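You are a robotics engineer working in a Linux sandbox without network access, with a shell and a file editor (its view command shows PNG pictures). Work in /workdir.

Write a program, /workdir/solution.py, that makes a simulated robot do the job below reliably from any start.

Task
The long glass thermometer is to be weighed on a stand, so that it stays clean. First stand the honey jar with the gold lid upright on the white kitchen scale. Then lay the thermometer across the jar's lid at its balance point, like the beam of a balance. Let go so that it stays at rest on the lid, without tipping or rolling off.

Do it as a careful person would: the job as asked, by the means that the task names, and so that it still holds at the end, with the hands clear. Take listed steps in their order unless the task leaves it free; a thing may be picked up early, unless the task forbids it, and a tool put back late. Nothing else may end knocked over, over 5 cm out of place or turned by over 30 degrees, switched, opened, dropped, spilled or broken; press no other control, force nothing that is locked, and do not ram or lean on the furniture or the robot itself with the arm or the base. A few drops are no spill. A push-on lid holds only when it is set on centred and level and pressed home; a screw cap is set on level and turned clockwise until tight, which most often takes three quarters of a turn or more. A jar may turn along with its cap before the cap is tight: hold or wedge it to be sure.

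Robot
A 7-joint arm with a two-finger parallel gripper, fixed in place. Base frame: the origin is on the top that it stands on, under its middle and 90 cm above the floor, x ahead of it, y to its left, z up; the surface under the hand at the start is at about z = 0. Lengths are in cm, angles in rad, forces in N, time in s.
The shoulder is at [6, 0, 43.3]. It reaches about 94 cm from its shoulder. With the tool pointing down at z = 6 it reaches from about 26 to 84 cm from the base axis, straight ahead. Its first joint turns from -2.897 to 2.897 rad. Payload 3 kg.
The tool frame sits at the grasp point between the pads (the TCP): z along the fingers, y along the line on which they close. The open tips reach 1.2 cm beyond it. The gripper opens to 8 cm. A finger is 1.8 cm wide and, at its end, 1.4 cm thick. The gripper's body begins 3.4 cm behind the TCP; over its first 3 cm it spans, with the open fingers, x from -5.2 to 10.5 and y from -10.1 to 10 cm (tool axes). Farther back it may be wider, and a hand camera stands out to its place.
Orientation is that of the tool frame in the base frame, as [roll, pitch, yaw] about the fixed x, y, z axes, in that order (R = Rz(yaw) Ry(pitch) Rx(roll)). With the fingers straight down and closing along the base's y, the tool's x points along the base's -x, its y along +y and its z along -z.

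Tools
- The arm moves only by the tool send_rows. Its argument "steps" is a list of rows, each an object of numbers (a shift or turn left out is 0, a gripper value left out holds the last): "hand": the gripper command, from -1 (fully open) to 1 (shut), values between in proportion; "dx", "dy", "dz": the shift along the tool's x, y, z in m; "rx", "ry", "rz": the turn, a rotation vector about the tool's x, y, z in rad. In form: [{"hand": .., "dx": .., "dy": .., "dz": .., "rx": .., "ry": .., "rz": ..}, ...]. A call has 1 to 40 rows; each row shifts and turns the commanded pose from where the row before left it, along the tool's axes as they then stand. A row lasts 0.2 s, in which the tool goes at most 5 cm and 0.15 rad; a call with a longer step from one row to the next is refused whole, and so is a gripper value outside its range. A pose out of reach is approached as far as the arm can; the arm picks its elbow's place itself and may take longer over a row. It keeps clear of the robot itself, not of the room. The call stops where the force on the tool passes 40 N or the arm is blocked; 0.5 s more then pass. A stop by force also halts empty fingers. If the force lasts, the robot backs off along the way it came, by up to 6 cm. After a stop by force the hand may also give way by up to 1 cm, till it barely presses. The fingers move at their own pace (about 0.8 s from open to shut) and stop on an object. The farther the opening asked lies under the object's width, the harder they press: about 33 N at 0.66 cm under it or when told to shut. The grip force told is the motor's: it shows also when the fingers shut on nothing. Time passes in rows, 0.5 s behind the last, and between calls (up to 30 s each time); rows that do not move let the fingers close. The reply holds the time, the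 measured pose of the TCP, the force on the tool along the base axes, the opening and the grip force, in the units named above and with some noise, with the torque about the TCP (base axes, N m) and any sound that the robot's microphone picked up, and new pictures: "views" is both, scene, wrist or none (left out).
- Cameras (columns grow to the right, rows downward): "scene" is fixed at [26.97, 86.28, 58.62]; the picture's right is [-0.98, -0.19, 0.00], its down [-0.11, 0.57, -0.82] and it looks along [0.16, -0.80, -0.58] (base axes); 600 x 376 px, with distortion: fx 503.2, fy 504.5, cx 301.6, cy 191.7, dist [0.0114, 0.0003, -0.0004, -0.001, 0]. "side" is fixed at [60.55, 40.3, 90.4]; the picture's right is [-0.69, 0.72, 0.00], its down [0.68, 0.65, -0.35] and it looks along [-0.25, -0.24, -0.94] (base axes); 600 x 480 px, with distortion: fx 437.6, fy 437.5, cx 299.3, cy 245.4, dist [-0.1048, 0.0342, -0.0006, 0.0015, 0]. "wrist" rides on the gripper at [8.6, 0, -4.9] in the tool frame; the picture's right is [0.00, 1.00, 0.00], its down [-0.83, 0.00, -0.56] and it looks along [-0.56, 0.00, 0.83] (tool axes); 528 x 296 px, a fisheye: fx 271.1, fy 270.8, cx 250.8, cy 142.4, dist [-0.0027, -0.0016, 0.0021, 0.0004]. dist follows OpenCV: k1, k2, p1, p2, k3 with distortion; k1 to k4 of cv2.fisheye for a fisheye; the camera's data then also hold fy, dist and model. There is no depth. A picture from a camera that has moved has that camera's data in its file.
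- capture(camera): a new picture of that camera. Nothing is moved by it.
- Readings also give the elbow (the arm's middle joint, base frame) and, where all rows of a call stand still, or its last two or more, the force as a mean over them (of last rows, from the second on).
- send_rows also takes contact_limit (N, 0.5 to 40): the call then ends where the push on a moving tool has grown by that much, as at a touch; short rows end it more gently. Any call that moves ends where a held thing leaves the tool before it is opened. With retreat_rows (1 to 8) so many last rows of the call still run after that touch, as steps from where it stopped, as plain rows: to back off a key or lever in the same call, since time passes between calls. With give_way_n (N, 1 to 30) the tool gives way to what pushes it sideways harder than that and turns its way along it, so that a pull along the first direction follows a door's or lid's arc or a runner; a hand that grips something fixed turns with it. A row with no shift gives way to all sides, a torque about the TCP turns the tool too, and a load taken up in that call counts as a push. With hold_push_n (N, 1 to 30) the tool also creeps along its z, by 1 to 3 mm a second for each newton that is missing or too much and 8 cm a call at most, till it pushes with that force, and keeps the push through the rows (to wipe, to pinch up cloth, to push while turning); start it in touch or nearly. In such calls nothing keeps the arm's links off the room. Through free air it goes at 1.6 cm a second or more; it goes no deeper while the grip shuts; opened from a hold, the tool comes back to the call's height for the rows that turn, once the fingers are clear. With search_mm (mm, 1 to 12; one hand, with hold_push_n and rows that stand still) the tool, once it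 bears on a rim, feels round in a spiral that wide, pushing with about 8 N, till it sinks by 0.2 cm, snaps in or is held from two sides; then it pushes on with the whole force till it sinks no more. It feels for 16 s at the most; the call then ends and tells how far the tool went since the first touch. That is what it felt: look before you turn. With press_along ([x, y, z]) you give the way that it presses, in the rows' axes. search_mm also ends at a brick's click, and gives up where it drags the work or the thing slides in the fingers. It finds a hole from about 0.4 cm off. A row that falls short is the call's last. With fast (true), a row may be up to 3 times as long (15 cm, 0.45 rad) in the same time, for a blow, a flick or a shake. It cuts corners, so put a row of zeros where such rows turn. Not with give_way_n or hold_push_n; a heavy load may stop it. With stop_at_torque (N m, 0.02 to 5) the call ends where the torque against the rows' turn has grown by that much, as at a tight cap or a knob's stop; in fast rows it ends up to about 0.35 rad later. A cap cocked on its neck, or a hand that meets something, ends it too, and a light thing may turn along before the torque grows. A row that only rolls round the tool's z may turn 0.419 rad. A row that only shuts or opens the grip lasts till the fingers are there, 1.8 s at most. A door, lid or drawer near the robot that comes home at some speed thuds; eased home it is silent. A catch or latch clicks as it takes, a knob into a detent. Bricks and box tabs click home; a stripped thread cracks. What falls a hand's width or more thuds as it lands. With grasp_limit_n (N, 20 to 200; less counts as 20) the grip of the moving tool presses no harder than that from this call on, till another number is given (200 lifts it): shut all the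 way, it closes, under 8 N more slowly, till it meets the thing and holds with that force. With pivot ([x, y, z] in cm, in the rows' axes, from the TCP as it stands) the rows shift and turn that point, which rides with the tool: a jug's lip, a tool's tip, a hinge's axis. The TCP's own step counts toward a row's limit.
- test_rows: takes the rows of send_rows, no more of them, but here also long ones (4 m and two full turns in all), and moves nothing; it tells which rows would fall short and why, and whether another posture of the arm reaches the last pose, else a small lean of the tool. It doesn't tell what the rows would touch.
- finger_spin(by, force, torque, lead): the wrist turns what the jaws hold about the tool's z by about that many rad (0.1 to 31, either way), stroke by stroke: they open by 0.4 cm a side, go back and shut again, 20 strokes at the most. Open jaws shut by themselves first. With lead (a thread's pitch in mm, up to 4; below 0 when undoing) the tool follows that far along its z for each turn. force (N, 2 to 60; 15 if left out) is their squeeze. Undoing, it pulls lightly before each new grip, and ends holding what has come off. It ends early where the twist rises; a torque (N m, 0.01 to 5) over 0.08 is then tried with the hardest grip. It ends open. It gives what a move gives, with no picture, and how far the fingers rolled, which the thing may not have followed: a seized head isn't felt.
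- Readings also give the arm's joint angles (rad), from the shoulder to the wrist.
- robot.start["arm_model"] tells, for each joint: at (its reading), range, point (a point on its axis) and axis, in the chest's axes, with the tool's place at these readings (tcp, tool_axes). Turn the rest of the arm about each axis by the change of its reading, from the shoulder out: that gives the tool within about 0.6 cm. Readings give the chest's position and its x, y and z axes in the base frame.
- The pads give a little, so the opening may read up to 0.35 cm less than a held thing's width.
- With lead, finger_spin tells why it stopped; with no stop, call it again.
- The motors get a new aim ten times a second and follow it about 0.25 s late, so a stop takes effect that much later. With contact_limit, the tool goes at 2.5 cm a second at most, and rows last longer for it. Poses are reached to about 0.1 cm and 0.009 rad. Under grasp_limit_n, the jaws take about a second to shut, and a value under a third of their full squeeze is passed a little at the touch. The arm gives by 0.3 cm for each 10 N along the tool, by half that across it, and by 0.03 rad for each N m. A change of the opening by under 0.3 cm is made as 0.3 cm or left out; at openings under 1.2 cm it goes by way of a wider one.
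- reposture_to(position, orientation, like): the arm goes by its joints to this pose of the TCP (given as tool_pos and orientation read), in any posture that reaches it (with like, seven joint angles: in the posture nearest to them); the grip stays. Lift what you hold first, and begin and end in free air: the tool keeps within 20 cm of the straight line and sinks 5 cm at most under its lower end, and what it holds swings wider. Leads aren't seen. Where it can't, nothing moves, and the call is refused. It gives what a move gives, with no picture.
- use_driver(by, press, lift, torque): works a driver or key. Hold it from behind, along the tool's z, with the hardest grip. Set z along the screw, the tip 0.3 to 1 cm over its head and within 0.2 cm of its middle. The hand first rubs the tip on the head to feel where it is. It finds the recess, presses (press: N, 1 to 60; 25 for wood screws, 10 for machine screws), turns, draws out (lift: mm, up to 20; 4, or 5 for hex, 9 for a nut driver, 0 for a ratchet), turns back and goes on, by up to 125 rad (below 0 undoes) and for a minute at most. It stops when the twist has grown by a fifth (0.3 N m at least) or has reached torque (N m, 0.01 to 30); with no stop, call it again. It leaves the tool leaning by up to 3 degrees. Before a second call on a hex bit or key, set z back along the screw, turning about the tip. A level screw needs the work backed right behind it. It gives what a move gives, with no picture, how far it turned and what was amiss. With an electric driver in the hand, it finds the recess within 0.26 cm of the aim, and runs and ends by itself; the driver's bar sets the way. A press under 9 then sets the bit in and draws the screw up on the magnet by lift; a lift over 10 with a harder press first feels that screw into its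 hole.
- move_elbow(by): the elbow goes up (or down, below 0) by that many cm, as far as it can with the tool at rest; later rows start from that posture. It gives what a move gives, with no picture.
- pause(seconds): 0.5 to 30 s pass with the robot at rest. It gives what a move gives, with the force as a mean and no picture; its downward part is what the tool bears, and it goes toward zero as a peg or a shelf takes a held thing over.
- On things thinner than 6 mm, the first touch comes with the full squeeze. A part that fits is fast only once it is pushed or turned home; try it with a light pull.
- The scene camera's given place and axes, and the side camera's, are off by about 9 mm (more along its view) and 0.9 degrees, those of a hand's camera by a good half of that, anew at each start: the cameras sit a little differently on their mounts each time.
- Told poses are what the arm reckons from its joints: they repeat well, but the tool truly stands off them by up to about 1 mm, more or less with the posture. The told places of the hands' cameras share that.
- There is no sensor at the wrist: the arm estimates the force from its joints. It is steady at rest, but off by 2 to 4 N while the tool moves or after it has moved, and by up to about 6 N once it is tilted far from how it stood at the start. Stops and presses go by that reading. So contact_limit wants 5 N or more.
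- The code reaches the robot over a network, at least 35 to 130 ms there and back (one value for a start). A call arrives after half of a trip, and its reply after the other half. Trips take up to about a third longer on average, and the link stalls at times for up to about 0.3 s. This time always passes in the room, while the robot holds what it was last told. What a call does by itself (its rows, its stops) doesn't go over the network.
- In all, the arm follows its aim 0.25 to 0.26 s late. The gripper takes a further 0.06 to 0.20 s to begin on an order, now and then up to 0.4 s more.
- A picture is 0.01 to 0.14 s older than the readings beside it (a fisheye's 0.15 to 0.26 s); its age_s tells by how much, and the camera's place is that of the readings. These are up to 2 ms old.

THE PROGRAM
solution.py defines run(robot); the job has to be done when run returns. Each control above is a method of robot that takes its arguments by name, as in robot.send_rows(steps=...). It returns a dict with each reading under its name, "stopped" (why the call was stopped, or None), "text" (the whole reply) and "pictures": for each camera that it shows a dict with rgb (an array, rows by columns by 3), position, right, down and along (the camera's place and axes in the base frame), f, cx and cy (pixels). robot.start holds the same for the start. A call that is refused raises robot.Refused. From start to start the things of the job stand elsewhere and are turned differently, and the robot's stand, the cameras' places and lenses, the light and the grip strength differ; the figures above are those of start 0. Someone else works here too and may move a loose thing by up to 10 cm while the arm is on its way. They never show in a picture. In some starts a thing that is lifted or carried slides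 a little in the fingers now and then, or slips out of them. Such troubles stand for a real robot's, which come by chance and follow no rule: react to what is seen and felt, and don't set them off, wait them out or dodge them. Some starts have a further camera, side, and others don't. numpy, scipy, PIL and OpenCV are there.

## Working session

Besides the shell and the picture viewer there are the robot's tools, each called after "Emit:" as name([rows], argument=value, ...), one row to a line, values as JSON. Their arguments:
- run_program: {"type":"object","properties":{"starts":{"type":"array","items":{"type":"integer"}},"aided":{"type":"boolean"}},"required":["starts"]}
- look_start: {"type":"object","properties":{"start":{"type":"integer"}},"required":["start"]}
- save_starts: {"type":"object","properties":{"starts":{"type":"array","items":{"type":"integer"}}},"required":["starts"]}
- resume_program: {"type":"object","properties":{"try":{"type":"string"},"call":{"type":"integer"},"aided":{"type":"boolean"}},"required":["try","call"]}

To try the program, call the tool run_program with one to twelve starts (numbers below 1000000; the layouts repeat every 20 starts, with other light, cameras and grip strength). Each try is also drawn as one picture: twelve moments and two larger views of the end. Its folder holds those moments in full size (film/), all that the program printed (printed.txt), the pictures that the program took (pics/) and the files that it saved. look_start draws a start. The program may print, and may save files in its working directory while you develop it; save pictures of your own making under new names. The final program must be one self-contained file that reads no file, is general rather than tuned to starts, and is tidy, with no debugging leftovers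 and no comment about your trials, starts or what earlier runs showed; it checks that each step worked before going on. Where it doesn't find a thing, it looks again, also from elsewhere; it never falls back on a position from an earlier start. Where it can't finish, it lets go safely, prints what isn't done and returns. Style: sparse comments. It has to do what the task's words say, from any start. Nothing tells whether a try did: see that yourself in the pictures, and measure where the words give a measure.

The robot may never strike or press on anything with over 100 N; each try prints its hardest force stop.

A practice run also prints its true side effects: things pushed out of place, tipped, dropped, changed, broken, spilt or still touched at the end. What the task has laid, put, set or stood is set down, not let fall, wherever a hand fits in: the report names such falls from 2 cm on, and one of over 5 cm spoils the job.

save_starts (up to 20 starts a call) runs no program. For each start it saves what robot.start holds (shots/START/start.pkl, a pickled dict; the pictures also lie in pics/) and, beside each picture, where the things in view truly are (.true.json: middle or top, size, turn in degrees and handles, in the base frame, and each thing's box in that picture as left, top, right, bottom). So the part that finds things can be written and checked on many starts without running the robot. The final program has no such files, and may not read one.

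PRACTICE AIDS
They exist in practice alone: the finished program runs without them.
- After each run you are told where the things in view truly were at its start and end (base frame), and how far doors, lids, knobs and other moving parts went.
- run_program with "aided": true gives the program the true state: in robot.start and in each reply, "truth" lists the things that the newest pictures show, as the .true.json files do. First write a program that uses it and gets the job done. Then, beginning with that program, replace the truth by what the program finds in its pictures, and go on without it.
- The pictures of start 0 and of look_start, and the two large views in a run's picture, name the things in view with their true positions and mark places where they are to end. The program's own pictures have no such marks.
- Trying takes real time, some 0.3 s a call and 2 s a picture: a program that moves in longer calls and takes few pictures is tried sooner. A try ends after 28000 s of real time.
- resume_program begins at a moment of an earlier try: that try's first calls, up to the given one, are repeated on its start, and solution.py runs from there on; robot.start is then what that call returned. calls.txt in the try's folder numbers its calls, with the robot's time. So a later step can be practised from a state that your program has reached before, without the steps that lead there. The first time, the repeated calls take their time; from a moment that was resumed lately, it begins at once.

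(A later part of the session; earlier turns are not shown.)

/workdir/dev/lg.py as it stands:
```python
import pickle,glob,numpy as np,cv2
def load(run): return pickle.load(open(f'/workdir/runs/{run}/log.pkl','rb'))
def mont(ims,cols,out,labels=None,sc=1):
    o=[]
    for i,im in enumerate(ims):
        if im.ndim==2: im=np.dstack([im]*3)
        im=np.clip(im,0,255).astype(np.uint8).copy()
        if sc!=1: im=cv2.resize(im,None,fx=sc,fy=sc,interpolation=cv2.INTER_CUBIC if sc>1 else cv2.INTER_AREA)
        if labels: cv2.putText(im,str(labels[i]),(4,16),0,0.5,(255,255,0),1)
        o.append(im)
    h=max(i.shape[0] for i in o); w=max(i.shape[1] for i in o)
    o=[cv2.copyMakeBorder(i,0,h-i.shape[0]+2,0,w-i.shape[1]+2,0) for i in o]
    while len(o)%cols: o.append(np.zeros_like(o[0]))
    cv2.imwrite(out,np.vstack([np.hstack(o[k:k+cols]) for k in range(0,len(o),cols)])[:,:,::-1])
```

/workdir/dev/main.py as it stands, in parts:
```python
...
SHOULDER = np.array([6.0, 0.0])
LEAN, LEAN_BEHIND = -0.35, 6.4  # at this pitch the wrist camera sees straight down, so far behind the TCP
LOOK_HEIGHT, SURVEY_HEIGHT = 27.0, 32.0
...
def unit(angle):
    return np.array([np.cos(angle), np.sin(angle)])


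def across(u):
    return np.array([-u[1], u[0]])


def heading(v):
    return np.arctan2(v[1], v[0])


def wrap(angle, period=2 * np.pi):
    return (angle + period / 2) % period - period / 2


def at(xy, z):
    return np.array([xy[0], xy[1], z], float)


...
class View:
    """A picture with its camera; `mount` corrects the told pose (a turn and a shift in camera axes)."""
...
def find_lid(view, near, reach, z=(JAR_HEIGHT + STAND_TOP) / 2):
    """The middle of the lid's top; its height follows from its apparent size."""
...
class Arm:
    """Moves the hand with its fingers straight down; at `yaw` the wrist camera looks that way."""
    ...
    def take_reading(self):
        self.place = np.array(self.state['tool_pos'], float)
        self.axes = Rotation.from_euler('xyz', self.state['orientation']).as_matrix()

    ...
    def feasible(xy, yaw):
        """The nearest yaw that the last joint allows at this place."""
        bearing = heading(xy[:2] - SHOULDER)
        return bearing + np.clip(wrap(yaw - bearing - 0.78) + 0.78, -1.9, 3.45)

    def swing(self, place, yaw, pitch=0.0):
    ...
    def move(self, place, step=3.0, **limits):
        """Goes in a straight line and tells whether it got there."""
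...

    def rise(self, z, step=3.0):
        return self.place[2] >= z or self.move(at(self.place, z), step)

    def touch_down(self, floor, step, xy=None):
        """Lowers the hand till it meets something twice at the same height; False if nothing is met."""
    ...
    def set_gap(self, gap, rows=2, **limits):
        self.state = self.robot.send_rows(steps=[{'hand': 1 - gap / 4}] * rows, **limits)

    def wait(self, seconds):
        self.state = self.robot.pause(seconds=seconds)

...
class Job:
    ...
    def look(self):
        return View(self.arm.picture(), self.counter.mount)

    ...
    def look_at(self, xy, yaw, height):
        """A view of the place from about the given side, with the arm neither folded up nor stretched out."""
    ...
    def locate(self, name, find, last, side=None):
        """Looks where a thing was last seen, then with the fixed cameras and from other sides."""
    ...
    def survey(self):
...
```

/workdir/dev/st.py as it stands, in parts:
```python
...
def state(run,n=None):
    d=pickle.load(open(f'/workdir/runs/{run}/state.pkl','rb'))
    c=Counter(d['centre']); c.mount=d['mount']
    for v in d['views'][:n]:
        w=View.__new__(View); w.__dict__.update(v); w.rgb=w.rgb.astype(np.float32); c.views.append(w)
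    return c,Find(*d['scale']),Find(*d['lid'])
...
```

View /workdir/dev/a.png

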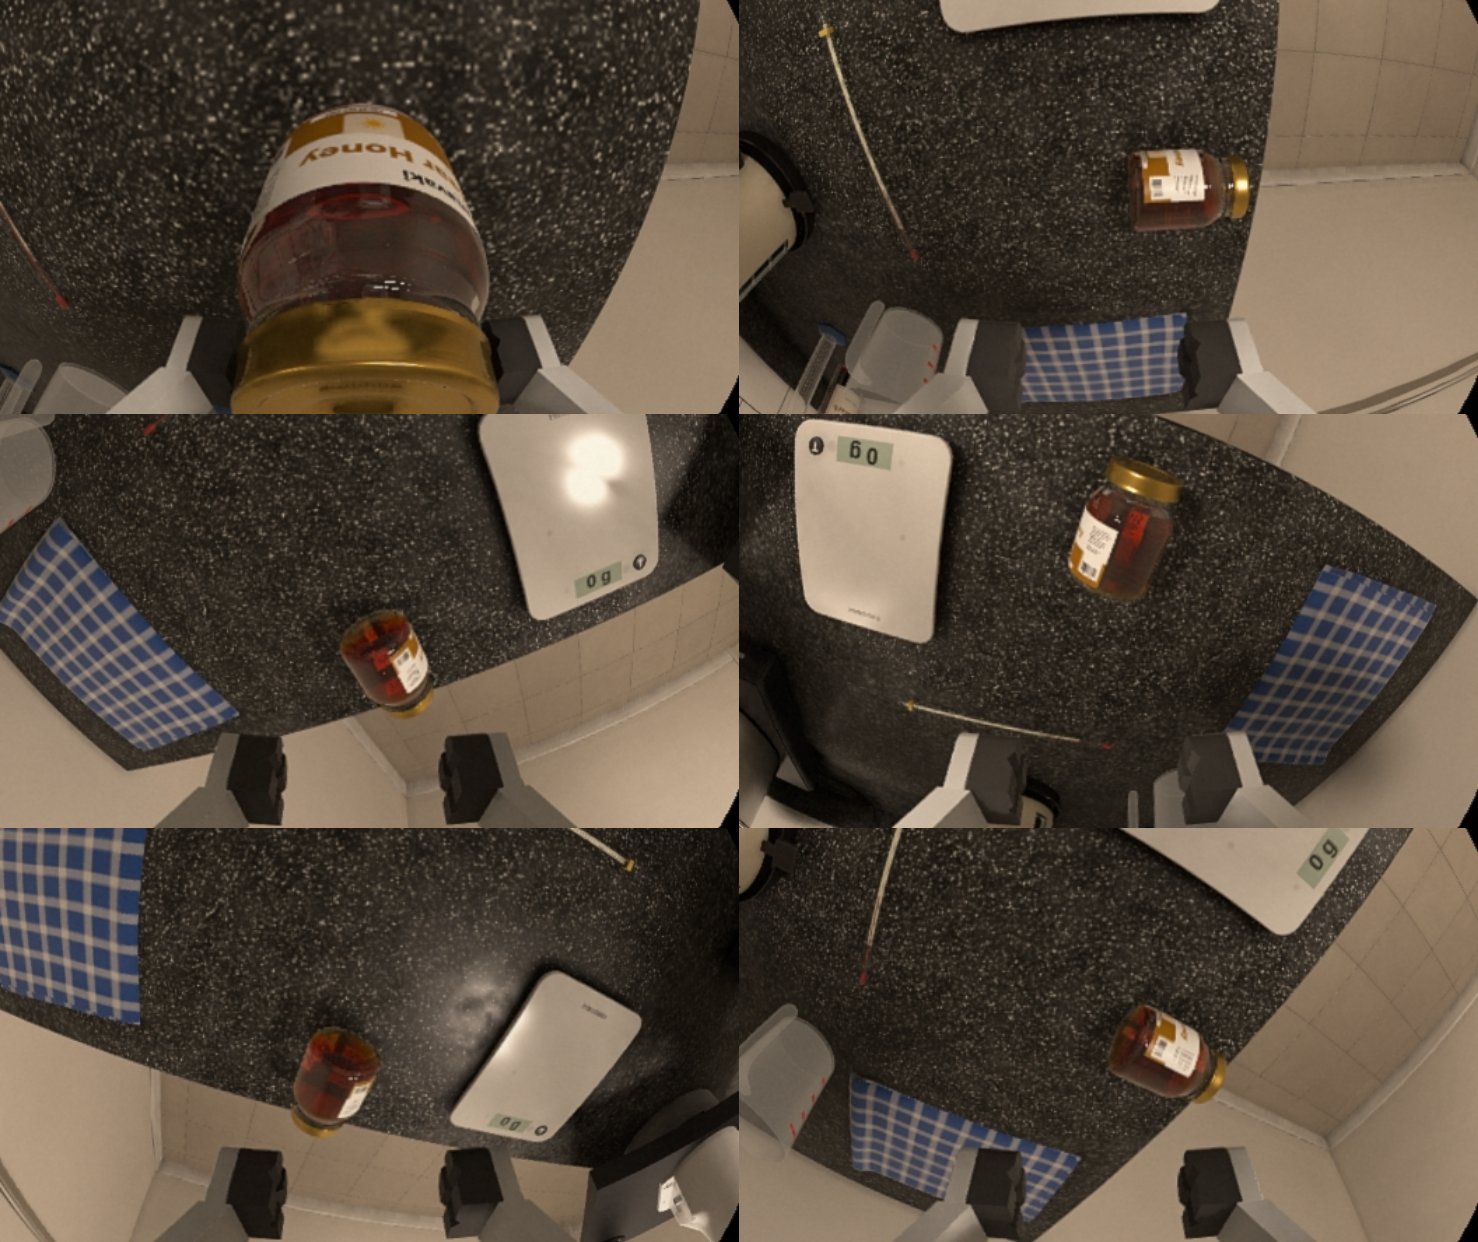

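```bash
cd /workdir/dev && cat t15.py | head -30; cat > x6.py <<'E'

import pickle
def truth_of(state, name):
    for t in state.get('truth', []):
        if t['name'] == name: return t
def topple(job, d):
    arm = job.arm
    job.lid = job.locate('jar', find_lid, job.lid)
    arm.set_gap(0)
    yaw = d if abs(wrap(arm.feasible(job.lid.xy, d) - d)) < 0.01 else d + np.pi
    arm.swing(at(job.lid.xy - 6 * unit(d), 22), yaw)
    arm.move(at(arm.place, 9.3))
    arm.move(at(job.lid.xy + 2.5 * unit(d), 9.3), step=0.6)
    arm.rise(22); arm.set_gap(8); arm.wait(5)
def run(robot):
    job = Job(robot)
    job.survey()
    rng = np.random.default_rng(int(abs(job.lid.xy[0]) * 1e4))
    d = rng.uniform(-4.2, 0.9)
    print('push', np.degrees(d))
    topple(job, d)
    log = []
    arm = job.arm
    xy = job.lid.xy
    def keep(v, tag):
        log.append((tag, {**v.__dict__, 'rgb': v.rgb.astype(np.uint8)}, arm.state.get('truth')))
    for turn in (0, 1.2, -1.2, 2.4):
        keep(job.look_at(xy, heading(xy) + turn, LOOK_HEIGHT), 'side')
    for name in job.fixed_cameras:
        arm.state = robot.capture(camera=name)
        keep(View(arm.state['pictures'][name]), name)
    print([t for t in arm.state['truth'] if 'honey' in str(t)][:1])
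    c = xy + 8 * unit(d)
    for yaw in (heading(c), heading(c) + 1.5):
        arm.swing(at(c + LEAN_BEHIND * unit(yaw), LOOK_HEIGHT), yaw, LEAN)
        keep(job.look(), 'top')
    r = robot.test_rows(steps=[{'ry': 0.13}] * 12)
    print({k: v for k, v in r.items() if k not in ('pictures', 'truth')})
    r = robot.test_rows(steps=[{'ry': -0.13, 'dx': -0.03}] * 12)
    print({k: v for k, v in r.items() if k not in ('pictures', 'truth')})
    pickle.dump(log, open('log.pkl', 'wb'))
E
cat main.py x6.py > ../solution.py
```

```text
from main import *
from lg import mont
import glob,json,pickle,re
def views(run):
    m=pickle.load(open(f'/workdir/runs/{run}/state.pkl','rb'))['mount']; out=[]
    for f in sorted(glob.glob(f'/workdir/runs/{run}/pics/*wrist.json')):
        p=json.load(open(f)); p['rgb']=cv2.imread(f[:-4]+'png')[:,:,::-1]; out.append(View(p,m))
    return out
def pairs():
    for d in sorted(glob.glob('/workdir/runs/01[012]_*')+glob.glob('/workdir/runs/02*')):
        run=d.split('/')[-1]
        try: L=[l for l in open(d+'/trace.txt') if 'rod_stayed' in l]
        except FileNotFoundError: continue
        V=views(run); ks=[k for k,v in enumerate(V) if v.told_place[2]<7]
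        for k,l in zip(ks,L):
            n=list(map(float,re.findall(r'-?\d+\.?\d*',l.split('rod_stayed')[1])))
            yield run,V[k-1],V[k],Find(n[0],np.array(n[1:3]),np.radians(n[3]),0.55),np.array(n[5:7]),l.split()[-1]
if __name__=='__main__':
    import main
    for run,a,b,rod,grip,res in pairs():
        P=[]; f=strip_profile
        main.strip_profile=lambda *x:(P.append(f(*x)),P[-1])[1]
        r=rod_stayed(a,b,rod,grip); main.strip_profile=f
        (t0,c0,n0,x0),(t1,c1,n1,x1)=P
        print(run,res,r,len(n0),'t %.2f %.2f c %.2f %.2f'%(t0,t1,c0,c1),'shift',np.argmax(np.correlate(n0,n1[18:-18]))-18,'tint %.3f'%abs(x1-x0).max(),'at',np.unravel_index(abs(x1-x0).argmax(),x0.shape)[1])
```

Emit:
run_program(starts=[41,42,43], aided=true)

```text
start 41: the program crashed; ended at 63 s after 29 calls; force stops 0; side effects: none; picture: runs/023_start41/film.png
truly, at the start (base frame, cm): honey jar middle [51.7, 38.3, 4.8], turned -93.0 degrees; kitchen scale pan top [33.1, 23.5, 1.8], turned -135.0 degrees; lab thermometer middle [54.3, 15.8, 0.6], turned 23.0 degrees; lid middle [51.7, 38.3, 9.3], turned -93.0 degrees; kitchen scale tare button middle [21.8, 26.9, 1.9], slid to -0.0 (shut 0.0, open 0.2); kitchen scale middle [31.8, 24.8, 0.9], turned -135.0 degrees
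truly, at the end (base frame, cm): honey jar middle [57.2, 35.7, 4.8], turned -89.0 degrees; kitchen scale pan top [33.1, 23.5, 1.8], turned -135.0 degrees; lab thermometer middle [54.3, 15.8, 0.6], turned 23.0 degrees; lid middle [57.2, 35.7, 9.3], turned -89.0 degrees; kettle switch middle [70.2, 16.9, 3.8], turned to 0.0 degrees (shut 0.0, open 14.0); kettle lid middle [77.8, 8.8, 21.5], turned to -0.0 degrees (shut 0.0, open 82.0); measuring jug middle [85.9, 36.5, 7.3], turned -135.0 degrees; kettle middle [75.1, 8.2, 11.4], turned -165.0 degrees; kettle base middle [78.1, 9.0, 1.2], turned -165.0 degrees; kitchen scale middle [31.8, 24.8, 0.9], turned -135.0 degrees; tea towel middle [76.5, 62.4, 0.3], its own corners [[71.4, 81.9, 0.1], [71.2, 81.4, 0.3], [71.8, 81.1, 0.4], [72.1, 80.8, 0.6]], 26% lying open
truly, parts that move: kitchen scale tare button slides from 0 (shut) to 2 (open) mm: -0 at the start, -0 to -0 on the way, -0 at the end; kettle lid turns from 0 (shut) to 82 (open) degrees: -0 at the start, -0 to -0 on the way, -0 at the end; kettle switch turns from 0 (shut) to 14 (open) degrees: 0 at the start, 0 to 0 on the way, 0 at the end; narrow top drawer slides from 0 (shut) to 420 (open) mm: 0 at the start, 0 to 0 on the way, 0 at the end
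push -26.346871330352442
[{'name': 'honey jar', 'centre': [57.2, 35.7, 4.8], 'size': [7.0, 7.0, 9.6], 'yaw': -89.0, 'tilt': 0, 'foot_top_z': [0.0, 9.6]}]
Traceback (most recent call last):
  File "solution.py", line 831, in run
    arm.swing(at(c + LEAN_BEHIND * unit(yaw), LOOK_HEIGHT), yaw, LEAN)
    ~~~~~~~~~^^^^^^^^^^^^^^^^^^^^^^^^^^^^^^^^^^^^^^^^^^^^^^^^^^^^^^^^^
  File "solution.py", line 407, in swing
    q, bearing, yaw = self.state['joint angles'], heading(place[:2] - SHOULDER), self.feasible(place, yaw)
                      ~~~~~~~~~~^^^^^^^^^^^^^^^^
KeyError: 'joint angles'

start 42: the program crashed; ended at 64 s after 29 calls; force stops 0; side effects: none; picture: runs/023_start42/film.png
truly, at the start (base frame, cm): honey jar middle [53.7, 37.8, 4.8], turned 118.0 degrees; kitchen scale pan top [33.1, 23.5, 1.8], turned -135.0 degrees; lab thermometer middle [58.5, 23.1, 0.6], turned 69.0 degrees; lid middle [53.7, 37.8, 9.3], turned 118.0 degrees; kitchen scale middle [31.8, 24.8, 0.9], turned -135.0 degrees; kettle switch middle [70.2, 16.9, 3.8], turned to 0.0 degrees (shut 0.0, open 14.0); kettle lid middle [77.8, 8.8, 21.5], turned to -0.0 degrees (shut 0.0, open 82.0); kettle middle [75.1, 8.2, 11.4], turned -165.0 degrees; kitchen scale tare button middle [21.8, 26.9, 1.9], slid to -0.0 (shut 0.0, open 0.2); kettle base middle [78.1, 9.0, 1.2], turned -165.0 degrees; narrow top drawer middle [32.5, 17.0, -15.2], slid to 0.0 (shut 0.0, open 42.0); stock pot lid middle [38.5, -27.2, 27.9], turned -127.0 degrees; stock pot middle [38.5, -27.2, 16.1], turned -127.0 degrees
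truly, at the end (base frame, cm): honey jar middle [47.2, 39.0, 4.8], turned 116.0 degrees; kitchen scale pan top [33.1, 23.5, 1.8], turned -135.0 degrees; lab thermometer middle [58.5, 23.1, 0.6], turned 69.0 degrees; lid middle [47.2, 39.0, 9.3], turned 116.0 degrees; kettle lid middle [77.8, 8.8, 21.5], turned to -0.0 degrees (shut 0.0, open 82.0); kettle switch middle [70.2, 16.9, 3.8], turned to 0.0 degrees (shut 0.0, open 14.0); kettle middle [75.1, 8.2, 11.4], turned -165.0 degrees; measuring jug middle [85.9, 36.5, 7.3], turned -135.0 degrees; kettle base middle [78.1, 9.0, 1.2], turned -165.0 degrees; kitchen scale middle [31.8, 24.8, 0.9], turned -135.0 degrees; tea towel middle [76.5, 62.4, 0.3], its own corners [[71.4, 81.9, 0.1], [71.2, 81.4, 0.3], [71.8, 81.1, 0.4], [72.1, 80.8, 0.6]], 26% lying open
truly, parts that move: kettle switch turns from 0 (shut) to 14 (open) degrees: 0 at the start, 0 to 0 on the way, 0 at the end; kettle lid turns from 0 (shut) to 82 (open) degrees: -0 at the start, -0 to -0 on the way, -0 at the end; kitchen scale tare button slides from 0 (shut) to 2 (open) mm: -0 at the start, -0 to -0 on the way, -0 at the end; narrow top drawer slides from 0 (shut) to 420 (open) mm: 0 at the start, 0 to 0 on the way, 0 at the end
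push -188.73050946013382
[{'name': 'honey jar', 'centre': [47.2, 39.0, 4.8], 'size': [7.0, 7.0, 9.6], 'yaw': 116.0, 'tilt': 0, 'foot_top_z': [0.0, 9.6]}]
Traceback (most recent call last):
  File "solution.py", line 831, in run
    arm.swing(at(c + LEAN_BEHIND * unit(yaw), LOOK_HEIGHT), yaw, LEAN)
    ~~~~~~~~~^^^^^^^^^^^^^^^^^^^^^^^^^^^^^^^^^^^^^^^^^^^^^^^^^^^^^^^^^
  File "solution.py", line 407, in swing
    q, bearing, yaw = self.state['joint angles'], heading(place[:2] - SHOULDER), self.feasible(place, yaw)
                      ~~~~~~~~~~^^^^^^^^^^^^^^^^
KeyError: 'joint angles'

start 43: the program crashed; ended at 56 s after 29 calls; force stops 0; side effects: none; picture: runs/023_start43/film.png
truly, at the start (base frame, cm): honey jar middle [61.9, 45.2, 4.8], turned 113.0 degrees; kitchen scale pan top [33.1, 23.5, 1.8], turned -135.0 degrees; lab thermometer middle [57.6, 19.3, 0.6], turned -116.0 degrees; lid middle [61.9, 45.2, 9.3], turned 113.0 degrees; kettle lid middle [77.8, 8.8, 21.5], turned to -0.0 degrees (shut 0.0, open 82.0); kettle middle [75.1, 8.2, 11.4], turned -165.0 degrees; kettle switch middle [70.2, 16.9, 3.8], turned to 0.0 degrees (shut 0.0, open 14.0); kitchen scale middle [31.8, 24.8, 0.9], turned -135.0 degrees; stock pot lid middle [38.5, -27.2, 27.9], turned -127.0 degrees; stock pot middle [38.5, -27.2, 16.1], turned -127.0 degrees; kettle base middle [78.1, 9.0, 1.2], turned -165.0 degrees; induction plate middle [37.1, -25.8, 3.3], turned -135.0 degrees; kitchen scale tare button middle [21.8, 26.9, 1.9], slid to -0.0 (shut 0.0, open 0.2); induction plate plug middle [74.3, -27.6, 22.0], turned -135.0 degrees; induction plate cord middle [69.0, -27.2, 5.4]; narrow top drawer middle [32.5, 17.0, -15.2], slid to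 0.0 (shut 0.0, open 42.0)
truly, at the end (base frame, cm): honey jar middle [68.0, 47.4, 4.8], turned 114.0 degrees; kitchen scale pan top [33.1, 23.5, 1.8], turned -135.0 degrees; lab thermometer middle [57.6, 19.3, 0.6], turned -116.0 degrees; lid middle [68.0, 47.4, 9.3], turned 114.0 degrees; kettle switch middle [70.2, 16.9, 3.8], turned to 0.0 degrees (shut 0.0, open 14.0); kettle lid middle [77.8, 8.8, 21.5], turned to -0.0 degrees (shut 0.0, open 82.0); measuring jug middle [85.9, 36.5, 7.3], turned -135.0 degrees; kettle middle [75.1, 8.2, 11.4], turned -165.0 degrees; kitchen scale middle [31.8, 24.8, 0.9], turned -135.0 degrees; kettle base middle [78.1, 9.0, 1.2], turned -165.0 degrees; tea towel middle [76.5, 62.4, 0.3], its own corners [[71.4, 81.9, 0.1], [71.2, 81.4, 0.3], [71.8, 81.1, 0.4], [72.1, 80.8, 0.6]], 26% lying open
truly, parts that move: kettle lid turns from 0 (shut) to 82 (open) degrees: -0 at the start, -0 to -0 on the way, -0 at the end; kettle switch turns from 0 (shut) to 14 (open) degrees: 0 at the start, 0 to 0 on the way, 0 at the end; kitchen scale tare button slides from 0 (shut) to 2 (open) mm: -0 at the start, -0 to -0 on the way, -0 at the end; narrow top drawer slides from 0 (shut) to 420 (open) mm: 0 at the start, 0 to 0 on the way, 0 at the end
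push 18.85484851885043
[{'name': 'honey jar', 'centre': [68.0, 47.4, 4.8], 'size': [7.0, 7.0, 9.6], 'yaw': 114.0, 'tilt': 0, 'foot_top_z': [0.0, 9.6]}]
Traceback (most recent call last):
  File "solution.py", line 831, in run
    arm.swing(at(c + LEAN_BEHIND * unit(yaw), LOOK_HEIGHT), yaw, LEAN)
    ~~~~~~~~~^^^^^^^^^^^^^^^^^^^^^^^^^^^^^^^^^^^^^^^^^^^^^^^^^^^^^^^^^
  File "solution.py", line 407, in swing
    q, bearing, yaw = self.state['joint angles'], heading(place[:2] - SHOULDER), self.feasible(place, yaw)
                      ~~~~~~~~~~^^^^^^^^^^^^^^^^
KeyError: 'joint angles'
```

```bash
cd /workdir/dev && cat > x6.py <<'E'

import pickle
def lay_down(job, d):
    arm, robot = job.arm, job.robot
    job.lid = job.locate('jar', find_lid, job.lid)
    arm.swing(at(job.lid.xy, 23), heading(job.lid.xy)); arm.move(at(job.lid.xy, 13.5))
    job.lid = find_lid(job.look(), job.lid.xy, 12, 10)
    arm.rise(22)
    ok = arm.swing(at(job.lid.xy, 22), heading(job.lid.xy), 0.78)
    arm.move(at(job.lid.xy, 9.3), 1)
    arm.set_gap(0, grasp_limit_n=200)
    arm.move(arm.place + [0, 0, 1.7], 0.6)
    piv = (np.array([0, 0, -4.5]) @ arm.axes).tolist()
    arm.state = robot.send_rows(steps=[{'ry': np.pi / 2 / 16}] * 16, pivot=piv); arm.take_reading()
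    print('tilted', ok, arm.state['stopped'], arm.place, arm.gap, arm.state['ft_torque'])
    arm.touch_down(2.8, 0.3); print('down', arm.place)
    arm.set_gap(8, rows=4); arm.rise(22, 1)
    c = job.lid.xy
    arm.swing(at(c, 22), heading(c))
    a = heading(c); lidc = c + 4.5 * unit(a)
    turn = wrap(d - a)
    y0 = a if turn > -1.8 else a + np.pi
    arm.swing(at(lidc, 22), y0); arm.move(at(lidc, 4.0), 2); arm.set_gap(0); arm.move(arm.place + [0, 0, 1], 0.6)
    piv = (at(-4.5 * unit(a), 0) @ arm.axes).tolist()
    arm.state = robot.send_rows(steps=[{'rz': -turn / 30}] * 30, pivot=piv); arm.take_reading()
    arm.touch_down(3.2, 0.3); arm.set_gap(8, rows=4); arm.rise(22, 1)
    arm.swing(at(c, 27), heading(c))
def run(robot):
    job = Job(robot)
    job.survey()
    rng = np.random.default_rng(int(abs(job.lid.xy[0]) * 1e4))
    d = rng.uniform(-np.pi, np.pi)
    print('dir', np.degrees(d))
    lay_down(job, d)
    log = []
    arm = job.arm
    xy = job.lid.xy
    def keep(v, tag, st):
        log.append((tag, {**v.__dict__, 'rgb': v.rgb.astype(np.uint8)}, st.get('truth')))
    for turn in (0, 1.2, -1.2, 2.4):
        v = job.look_at(xy + 3 * unit(turn * 7), heading(xy) + turn, LOOK_HEIGHT); keep(v, 'side', arm.state)
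    for name in job.fixed_cameras:
        st = robot.capture(camera=name)
        keep(View(st['pictures'][name]), name, st)
    c = xy + 3 * unit(d)
    for yaw in (heading(c), heading(c) + 1.5):
        arm.swing(at(c + LEAN_BEHIND * unit(yaw), LOOK_HEIGHT), yaw, LEAN)
        v = job.look(); keep(v, 'top', arm.state)
    pickle.dump(log, open('log.pkl', 'wb'))
    r = robot.test_rows(steps=[{'ry': 0.13}] * 2)
    print({k: v for k, v in r.items() if k not in ('pictures', 'truth')})
    r = robot.test_rows(steps=[{'ry': -0.13, 'dx': -0.045}] * 12)
    print({k: v for k, v in r.items() if k not in ('pictures', 'truth')})
E
cat main.py x6.py > ../solution.py
```

```text
(no output)
```

Emit:
run_program(starts=[41,42], aided=true)

```text
start 41: the program ran to its end; ended at 108 s after 54 calls; force stops 0; side effects: none; picture: runs/024_start41/film.png
truly, at the start (base frame, cm): honey jar middle [51.7, 38.3, 4.8], turned -93.0 degrees; kitchen scale pan top [33.1, 23.5, 1.8], turned -135.0 degrees; lab thermometer middle [54.3, 15.8, 0.6], turned 23.0 degrees; lid middle [51.7, 38.3, 9.3], turned -93.0 degrees; kitchen scale tare button middle [21.8, 26.9, 1.9], slid to -0.0 (shut 0.0, open 0.2); kitchen scale middle [31.8, 24.8, 0.9], turned -135.0 degrees
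truly, at the end (base frame, cm): honey jar middle [51.4, 37.8, 4.8], turned -98.0 degrees; kitchen scale pan top [33.1, 23.5, 1.8], turned -135.0 degrees; lab thermometer middle [54.3, 15.8, 0.6], turned 23.0 degrees; lid middle [51.4, 37.8, 9.3], turned -98.0 degrees; kitchen scale middle [31.8, 24.8, 0.9], turned -135.0 degrees; kettle switch middle [70.2, 16.9, 3.8], turned to 0.0 degrees (shut 0.0, open 14.0); tea towel middle [76.5, 62.4, 0.3], its own corners [[71.4, 81.9, 0.1], [71.2, 81.4, 0.3], [71.8, 81.1, 0.4], [72.1, 80.8, 0.6]], 26% lying open; measuring jug middle [85.9, 36.5, 7.3], turned -135.0 degrees; kitchen scale tare button middle [21.8, 26.9, 1.9], slid to -0.0 (shut 0.0, open 0.2)
truly, parts that move: kitchen scale tare button slides from 0 (shut) to 2 (open) mm: -0 at the start, -0 to -0 on the way, -0 at the end; kettle switch turns from 0 (shut) to 14 (open) degrees: 0 at the start, 0 to 0 on the way, 0 at the end; kettle lid turns from 0 (shut) to 82 (open) degrees: -0 at the start, -0 to -0 on the way, -0 at the end; narrow top drawer slides from 0 (shut) to 420 (open) mm: 0 at the start, 0 to 0 on the way, 0 at the end
dir 18.334303703313306
tilted True None [55.32 40.94 19.07] 0.0 [-0.05, -0.01, 0.12]
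down [54.81 40.55 10.89]
{'stopped': None, 'text': 'every row is in reach', 'every row is in reach': ''}
{'stopped': None, 'text': 'every row is in reach', 'every row is in reach': ''}

start 42: the program ran to its end; ended at 108 s after 54 calls; force stops 0; side effects: none; picture: runs/024_start42/film.png
truly, at the start (base frame, cm): honey jar middle [53.7, 37.8, 4.8], turned 118.0 degrees; kitchen scale pan top [33.1, 23.5, 1.8], turned -135.0 degrees; lab thermometer middle [58.5, 23.1, 0.6], turned 69.0 degrees; lid middle [53.7, 37.8, 9.3], turned 118.0 degrees; kitchen scale middle [31.8, 24.8, 0.9], turned -135.0 degrees; kettle switch middle [70.2, 16.9, 3.8], turned to 0.0 degrees (shut 0.0, open 14.0); kettle lid middle [77.8, 8.8, 21.5], turned to -0.0 degrees (shut 0.0, open 82.0); kettle middle [75.1, 8.2, 11.4], turned -165.0 degrees; kitchen scale tare button middle [21.8, 26.9, 1.9], slid to -0.0 (shut 0.0, open 0.2); kettle base middle [78.1, 9.0, 1.2], turned -165.0 degrees; narrow top drawer middle [32.5, 17.0, -15.2], slid to 0.0 (shut 0.0, open 42.0); stock pot lid middle [38.5, -27.2, 27.9], turned -127.0 degrees; stock pot middle [38.5, -27.2, 16.1], turned -127.0 degrees
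truly, at the end (base frame, cm): honey jar middle [53.6, 38.4, 4.8], turned 10.0 degrees; kitchen scale pan top [33.1, 23.5, 1.8], turned -135.0 degrees; lab thermometer middle [58.5, 23.1, 0.6], turned 69.0 degrees; lid middle [53.6, 38.4, 9.3], turned 10.0 degrees; kitchen scale middle [31.8, 24.8, 0.9], turned -135.0 degrees; kettle switch middle [70.2, 16.9, 3.8], turned to 0.0 degrees (shut 0.0, open 14.0); kitchen scale tare button middle [21.8, 26.9, 1.9], slid to -0.0 (shut 0.0, open 0.2); measuring jug middle [85.9, 36.5, 7.3], turned -135.0 degrees; kettle lid middle [77.8, 8.8, 21.5], turned to -0.0 degrees (shut 0.0, open 82.0); tea towel middle [76.5, 62.4, 0.3], its own corners [[71.4, 81.9, 0.1], [71.2, 81.4, 0.3], [71.8, 81.1, 0.4], [72.1, 80.8, 0.6]], 26% lying open
truly, parts that move: kettle switch turns from 0 (shut) to 14 (open) degrees: 0 at the start, 0 to 0 on the way, 0 at the end; kettle lid turns from 0 (shut) to 82 (open) degrees: -0 at the start, -0 to -0 on the way, -0 at the end; kitchen scale tare button slides from 0 (shut) to 2 (open) mm: -0 at the start, -0 to -0 on the way, -0 at the end; narrow top drawer slides from 0 (shut) to 420 (open) mm: 0 at the start, 0 to 0 on the way, 0 at the end
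dir -116.04485569733936
tilted True None [57.36 40.42 17.99] 0.0 [0.17, 0.19, -0.17]
down [56.83 40.   10.8 ]
{'stopped': None, 'text': 'every row is in reach', 'every row is in reach': ''}
{'stopped': None, 'text': 'every row is in reach', 'every row is in reach': ''}
```

```bash
cd /workdir/runs/024_start41 && cat calls.txt | head -30; ls
```

```text
1 0.1 s capture
2 0.5 s capture
3 0.7 s capture
4 5.1 s send_rows
5 7.3 s reposture_to
6 8.3 s send_rows
7 11.1 s reposture_to
8 12.1 s send_rows
9 15.0 s reposture_to
10 16.0 s send_rows
11 21.2 s reposture_to
12 22.2 s send_rows
13 24.0 s reposture_to
14 25.4 s send_rows
15 26.5 s send_rows
16 27.7 s send_rows
17 30.2 s reposture_to
18 31.0 s send_rows
19 32.8 s send_rows
20 34.1 s send_rows
21 38.0 s send_rows
22 41.0 s send_rows
23 43.4 s send_rows
24 45.0 s send_rows
25 46.1 s send_rows
26 48.3 s send_rows
27 51.4 s send_rows
28 54.2 s reposture_to
29 56.3 s reposture_to
30 58.8 s send_rows
calls.txt
film
film.png
log.pkl
pics
printed.txt
solution.py
```

View /workdir/runs/024_start41/film.png

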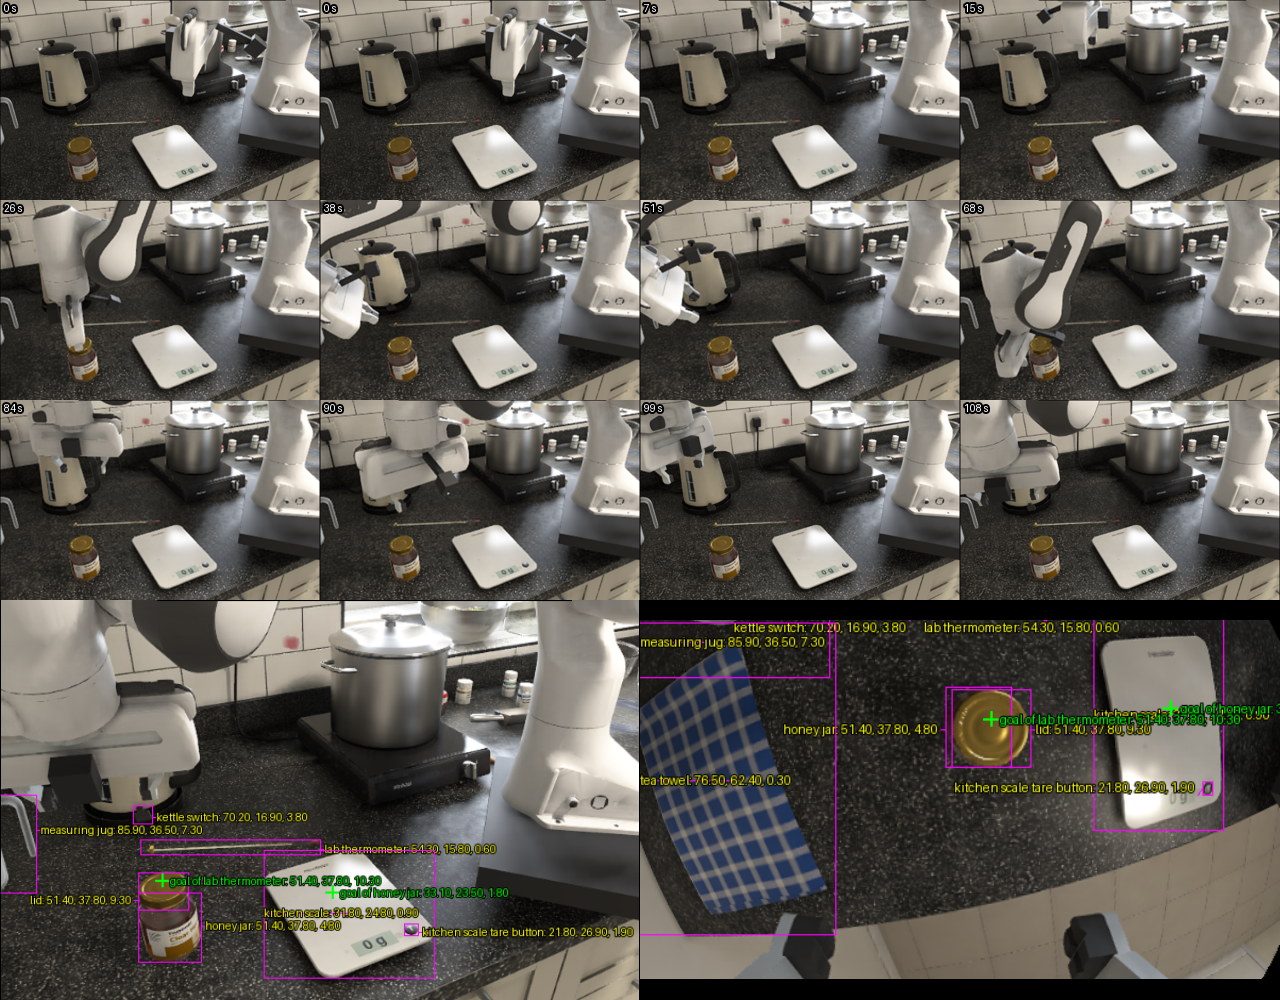

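```bash
cd /workdir/dev && cat > x7.py <<'E'

def run(robot):
    arm = Arm(robot)
    def show(tag): print(tag, arm.state['tool_pos'], arm.state['orientation'], arm.state['joint angles'], arm.state['ft_force'], arm.state['stopped'])
    show('start')
    for j in robot.start.get('arm_model', {}).get('joints', []) if isinstance(robot.start.get('arm_model'), dict) else []: print(j.get('range'))
    way = np.array([0, 0, -12.7]) @ arm.axes / 1300
    print(robot.test_rows(steps=[dict(zip(('dx', 'dy', 'dz'), way.tolist()))] * 13)['text'])
    for k in range(3):
        arm.move(at(arm.place, 13), 1); show('move')
E
cat main.py x7.py > ../solution.py; python - <<'E'
import pickle
s=pickle.load(open('/workdir/shots/0/start.pkl','rb')); m=s['arm_model']
print(m if len(str(m))<1500 else str(m)[:1500])
E
```

```text
{'at': [0.50702, 0.11711, 0.01937, 2.41676, -0.00401, 0.60755, 0.53075], 'range': [[-2.86234, 2.86234], [-1.72788, 1.72788], [-2.86234, 2.86234], [0.10472, 3.03687], [-2.86234, 2.86234], [-0.57596, 3.12414], [-3.64774, 2.07694]], 'point': [[6.0, 0.0, 0.0], [6.0, 0.0, 0.0], [9.23, 1.79, 31.39], [16.31, 5.91, 30.42], [41.1, 20.38, 3.61], [41.1, 20.38, 3.61], [48.69, 24.82, -7.09]], 'axis': [[0.0, 0.0, 1.0], [-0.4856, 0.8742, 0.0], [0.1022, 0.0568, 0.9931], [-0.5022, 0.8647, 0.0023], [0.4928, 0.2883, -0.821], [-0.505, 0.8631, 0.0], [0.0001, 0.0001, -1.0]], 'slides': [False, False, False, False, False, False, False], 'tcp': [48.7, 24.82, -17.09], 'tool_axes': [[-1.0, 0.0014, -0.0001], [0.0014, 1.0, 0.0001], [0.0001, 0.0001, -1.0]]}
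```

Emit:
resume_program(try="024_start41", call=17)

```text
start 41: the program ran to its end; ended at 33 s after 4 calls; force stops 0; side effects: none; picture: runs/025_start41/film.png
truly, at the start (base frame, cm): honey jar middle [51.7, 38.3, 4.8], turned -93.0 degrees; kitchen scale pan top [33.1, 23.5, 1.8], turned -135.0 degrees; lab thermometer middle [54.3, 15.8, 0.6], turned 23.0 degrees; lid middle [51.7, 38.3, 9.3], turned -93.0 degrees; kitchen scale tare button middle [21.8, 26.9, 1.9], slid to -0.0 (shut 0.0, open 0.2); kitchen scale middle [31.8, 24.8, 0.9], turned -135.0 degrees
truly, at the end (base frame, cm): honey jar middle [51.7, 38.3, 4.8], turned -93.0 degrees; kitchen scale pan top [33.1, 23.5, 1.8], turned -135.0 degrees; lab thermometer middle [54.3, 15.8, 0.6], turned 23.0 degrees; lid middle [51.7, 38.3, 9.3], turned -93.0 degrees; kitchen scale middle [31.8, 24.8, 0.9], turned -135.0 degrees; kettle switch middle [70.2, 16.9, 3.8], turned to 0.0 degrees (shut 0.0, open 14.0); kitchen scale tare button middle [21.8, 26.9, 1.9], slid to -0.0 (shut 0.0, open 0.2); measuring jug middle [85.9, 36.5, 7.3], turned -135.0 degrees; kettle lid middle [77.8, 8.8, 21.5], turned to -0.0 degrees (shut 0.0, open 82.0); kettle middle [75.1, 8.2, 11.4], turned -165.0 degrees; tea towel middle [76.5, 62.4, 0.3], its own corners [[71.4, 81.9, 0.1], [71.2, 81.4, 0.3], [71.8, 81.1, 0.4], [72.1, 80.8, 0.6]], 26% lying open; kettle base middle [78.1, 9.0, 1.2], turned -165.0 degrees
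truly, parts that move: kitchen scale tare button slides from 0 (shut) to 2 (open) mm: -0 at the start, -0 to -0 on the way, -0 at the end; kettle switch turns from 0 (shut) to 14 (open) degrees: 0 at the start, 0 to 0 on the way, 0 at the end; kettle lid turns from 0 (shut) to 82 (open) degrees: -0 at the start, -0 to -0 on the way, -0 at the end; narrow top drawer slides from 0 (shut) to 420 (open) mm: 0 at the start, 0 to 0 on the way, 0 at the end
start [51.69, 38.3, 22.02] [-3.14, 0.777, -2.499] [0.857, 0.529, -0.147, 2.414, 0.019, -0.569, 0.098] [1.7, 1.1, 0.7] None
would fall short: row 1, 2, 3, 4, 5, 6, 7, 8, 9, 10, 11, 12, 13 (row 1: joint 6 at its end (1 is at the shoulder); short by 0.6 cm and 0.0 rad; another posture of the arm reaches the last pose)
move [51.69, 38.29, 21.6] [-3.14, 0.777, -2.499] [0.853, 0.541, -0.145, 2.409, 0.019, -0.576, 0.099] [0.7, 1.3, 2.2] None
move [51.78, 38.4, 21.18] [-3.14, 0.777, -2.499] [0.853, 0.555, -0.143, 2.4, 0.021, -0.579, 0.099] [0.2, 0.3, 1.4] None
move [51.78, 38.39, 20.75] [3.14, 0.768, -2.503] [0.846, 0.564, -0.138, 2.395, 0.014, -0.576, 0.105] [-0.7, -0.4, 1.6] None
```

```bash
cd /workdir/dev && python - <<'E'
s=open('main.py').read()
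s=s.replace('''    def rise(self, z, step=3.0):
''','''    def turn(self, rotation, pivot):
        row = dict(zip(('rx', 'ry', 'rz'), (rotation @ self.axes / 30).tolist()))
        self.state = self.robot.send_rows(steps=[row] * 30, pivot=((pivot - self.place) @ self.axes).tolist())
        self.take_reading()

    def rise(self, z, step=3.0):
''')
open('main.py','w').write(s)
s=open('x6.py').read()
a=s.index('def lay_down'); b=s.index('def run(')
s=s[:a]+'''def lay_down(job, d):
    arm = job.arm
    def show(tag): print(tag, arm.state['tool_pos'], arm.state['joint angles'], arm.gap, arm.state['ft_force'], arm.state['stopped'])
    job.lid = job.locate('jar', find_lid, job.lid)
    arm.swing(at(job.lid.xy, 23), heading(job.lid.xy)); arm.move(at(job.lid.xy, 13.5))
    job.lid = find_lid(job.look(), job.lid.xy, 12, 10)
    c = job.lid.xy; a = heading(c - SHOULDER) + np.pi / 2
    arm.rise(22)
    arm.swing(at(c, 22), a, 0.785)
    arm.move(at(c, 9.3), 1)
    arm.set_gap(0, grasp_limit_n=200); show('grip')
    arm.move(arm.place + [0, 0, 1.7], 0.6)
    arm.turn(at(across(unit(a)), 0) * np.pi / 2, arm.place - [0, 0, 4.5]); show('tilted')
    arm.touch_down(2.8, 0.3); show('down')
    arm.set_gap(8, rows=4); arm.rise(22, 1)
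    lidc = c + 4.5 * unit(a)
    turn = wrap(d - a)
    y0 = a if turn < 1.8 else a - np.pi
    arm.swing(at(lidc, 22), y0); arm.move(at(lidc, 4.0), 2); arm.set_gap(0); arm.move(arm.place + [0, 0, 1], 0.6)
    arm.turn(np.array([0, 0, turn]), at(c, 4)); show('turned')
    arm.touch_down(3.2, 0.3); arm.set_gap(8, rows=4); arm.rise(22, 1)
    arm.swing(at(c, 27), heading(c))
'''+s[b:s.index("    r = robot.test_rows")]
open('x6.py','w').write(s)
E
cat main.py x6.py > ../solution.py
```

```text
(no output)
```

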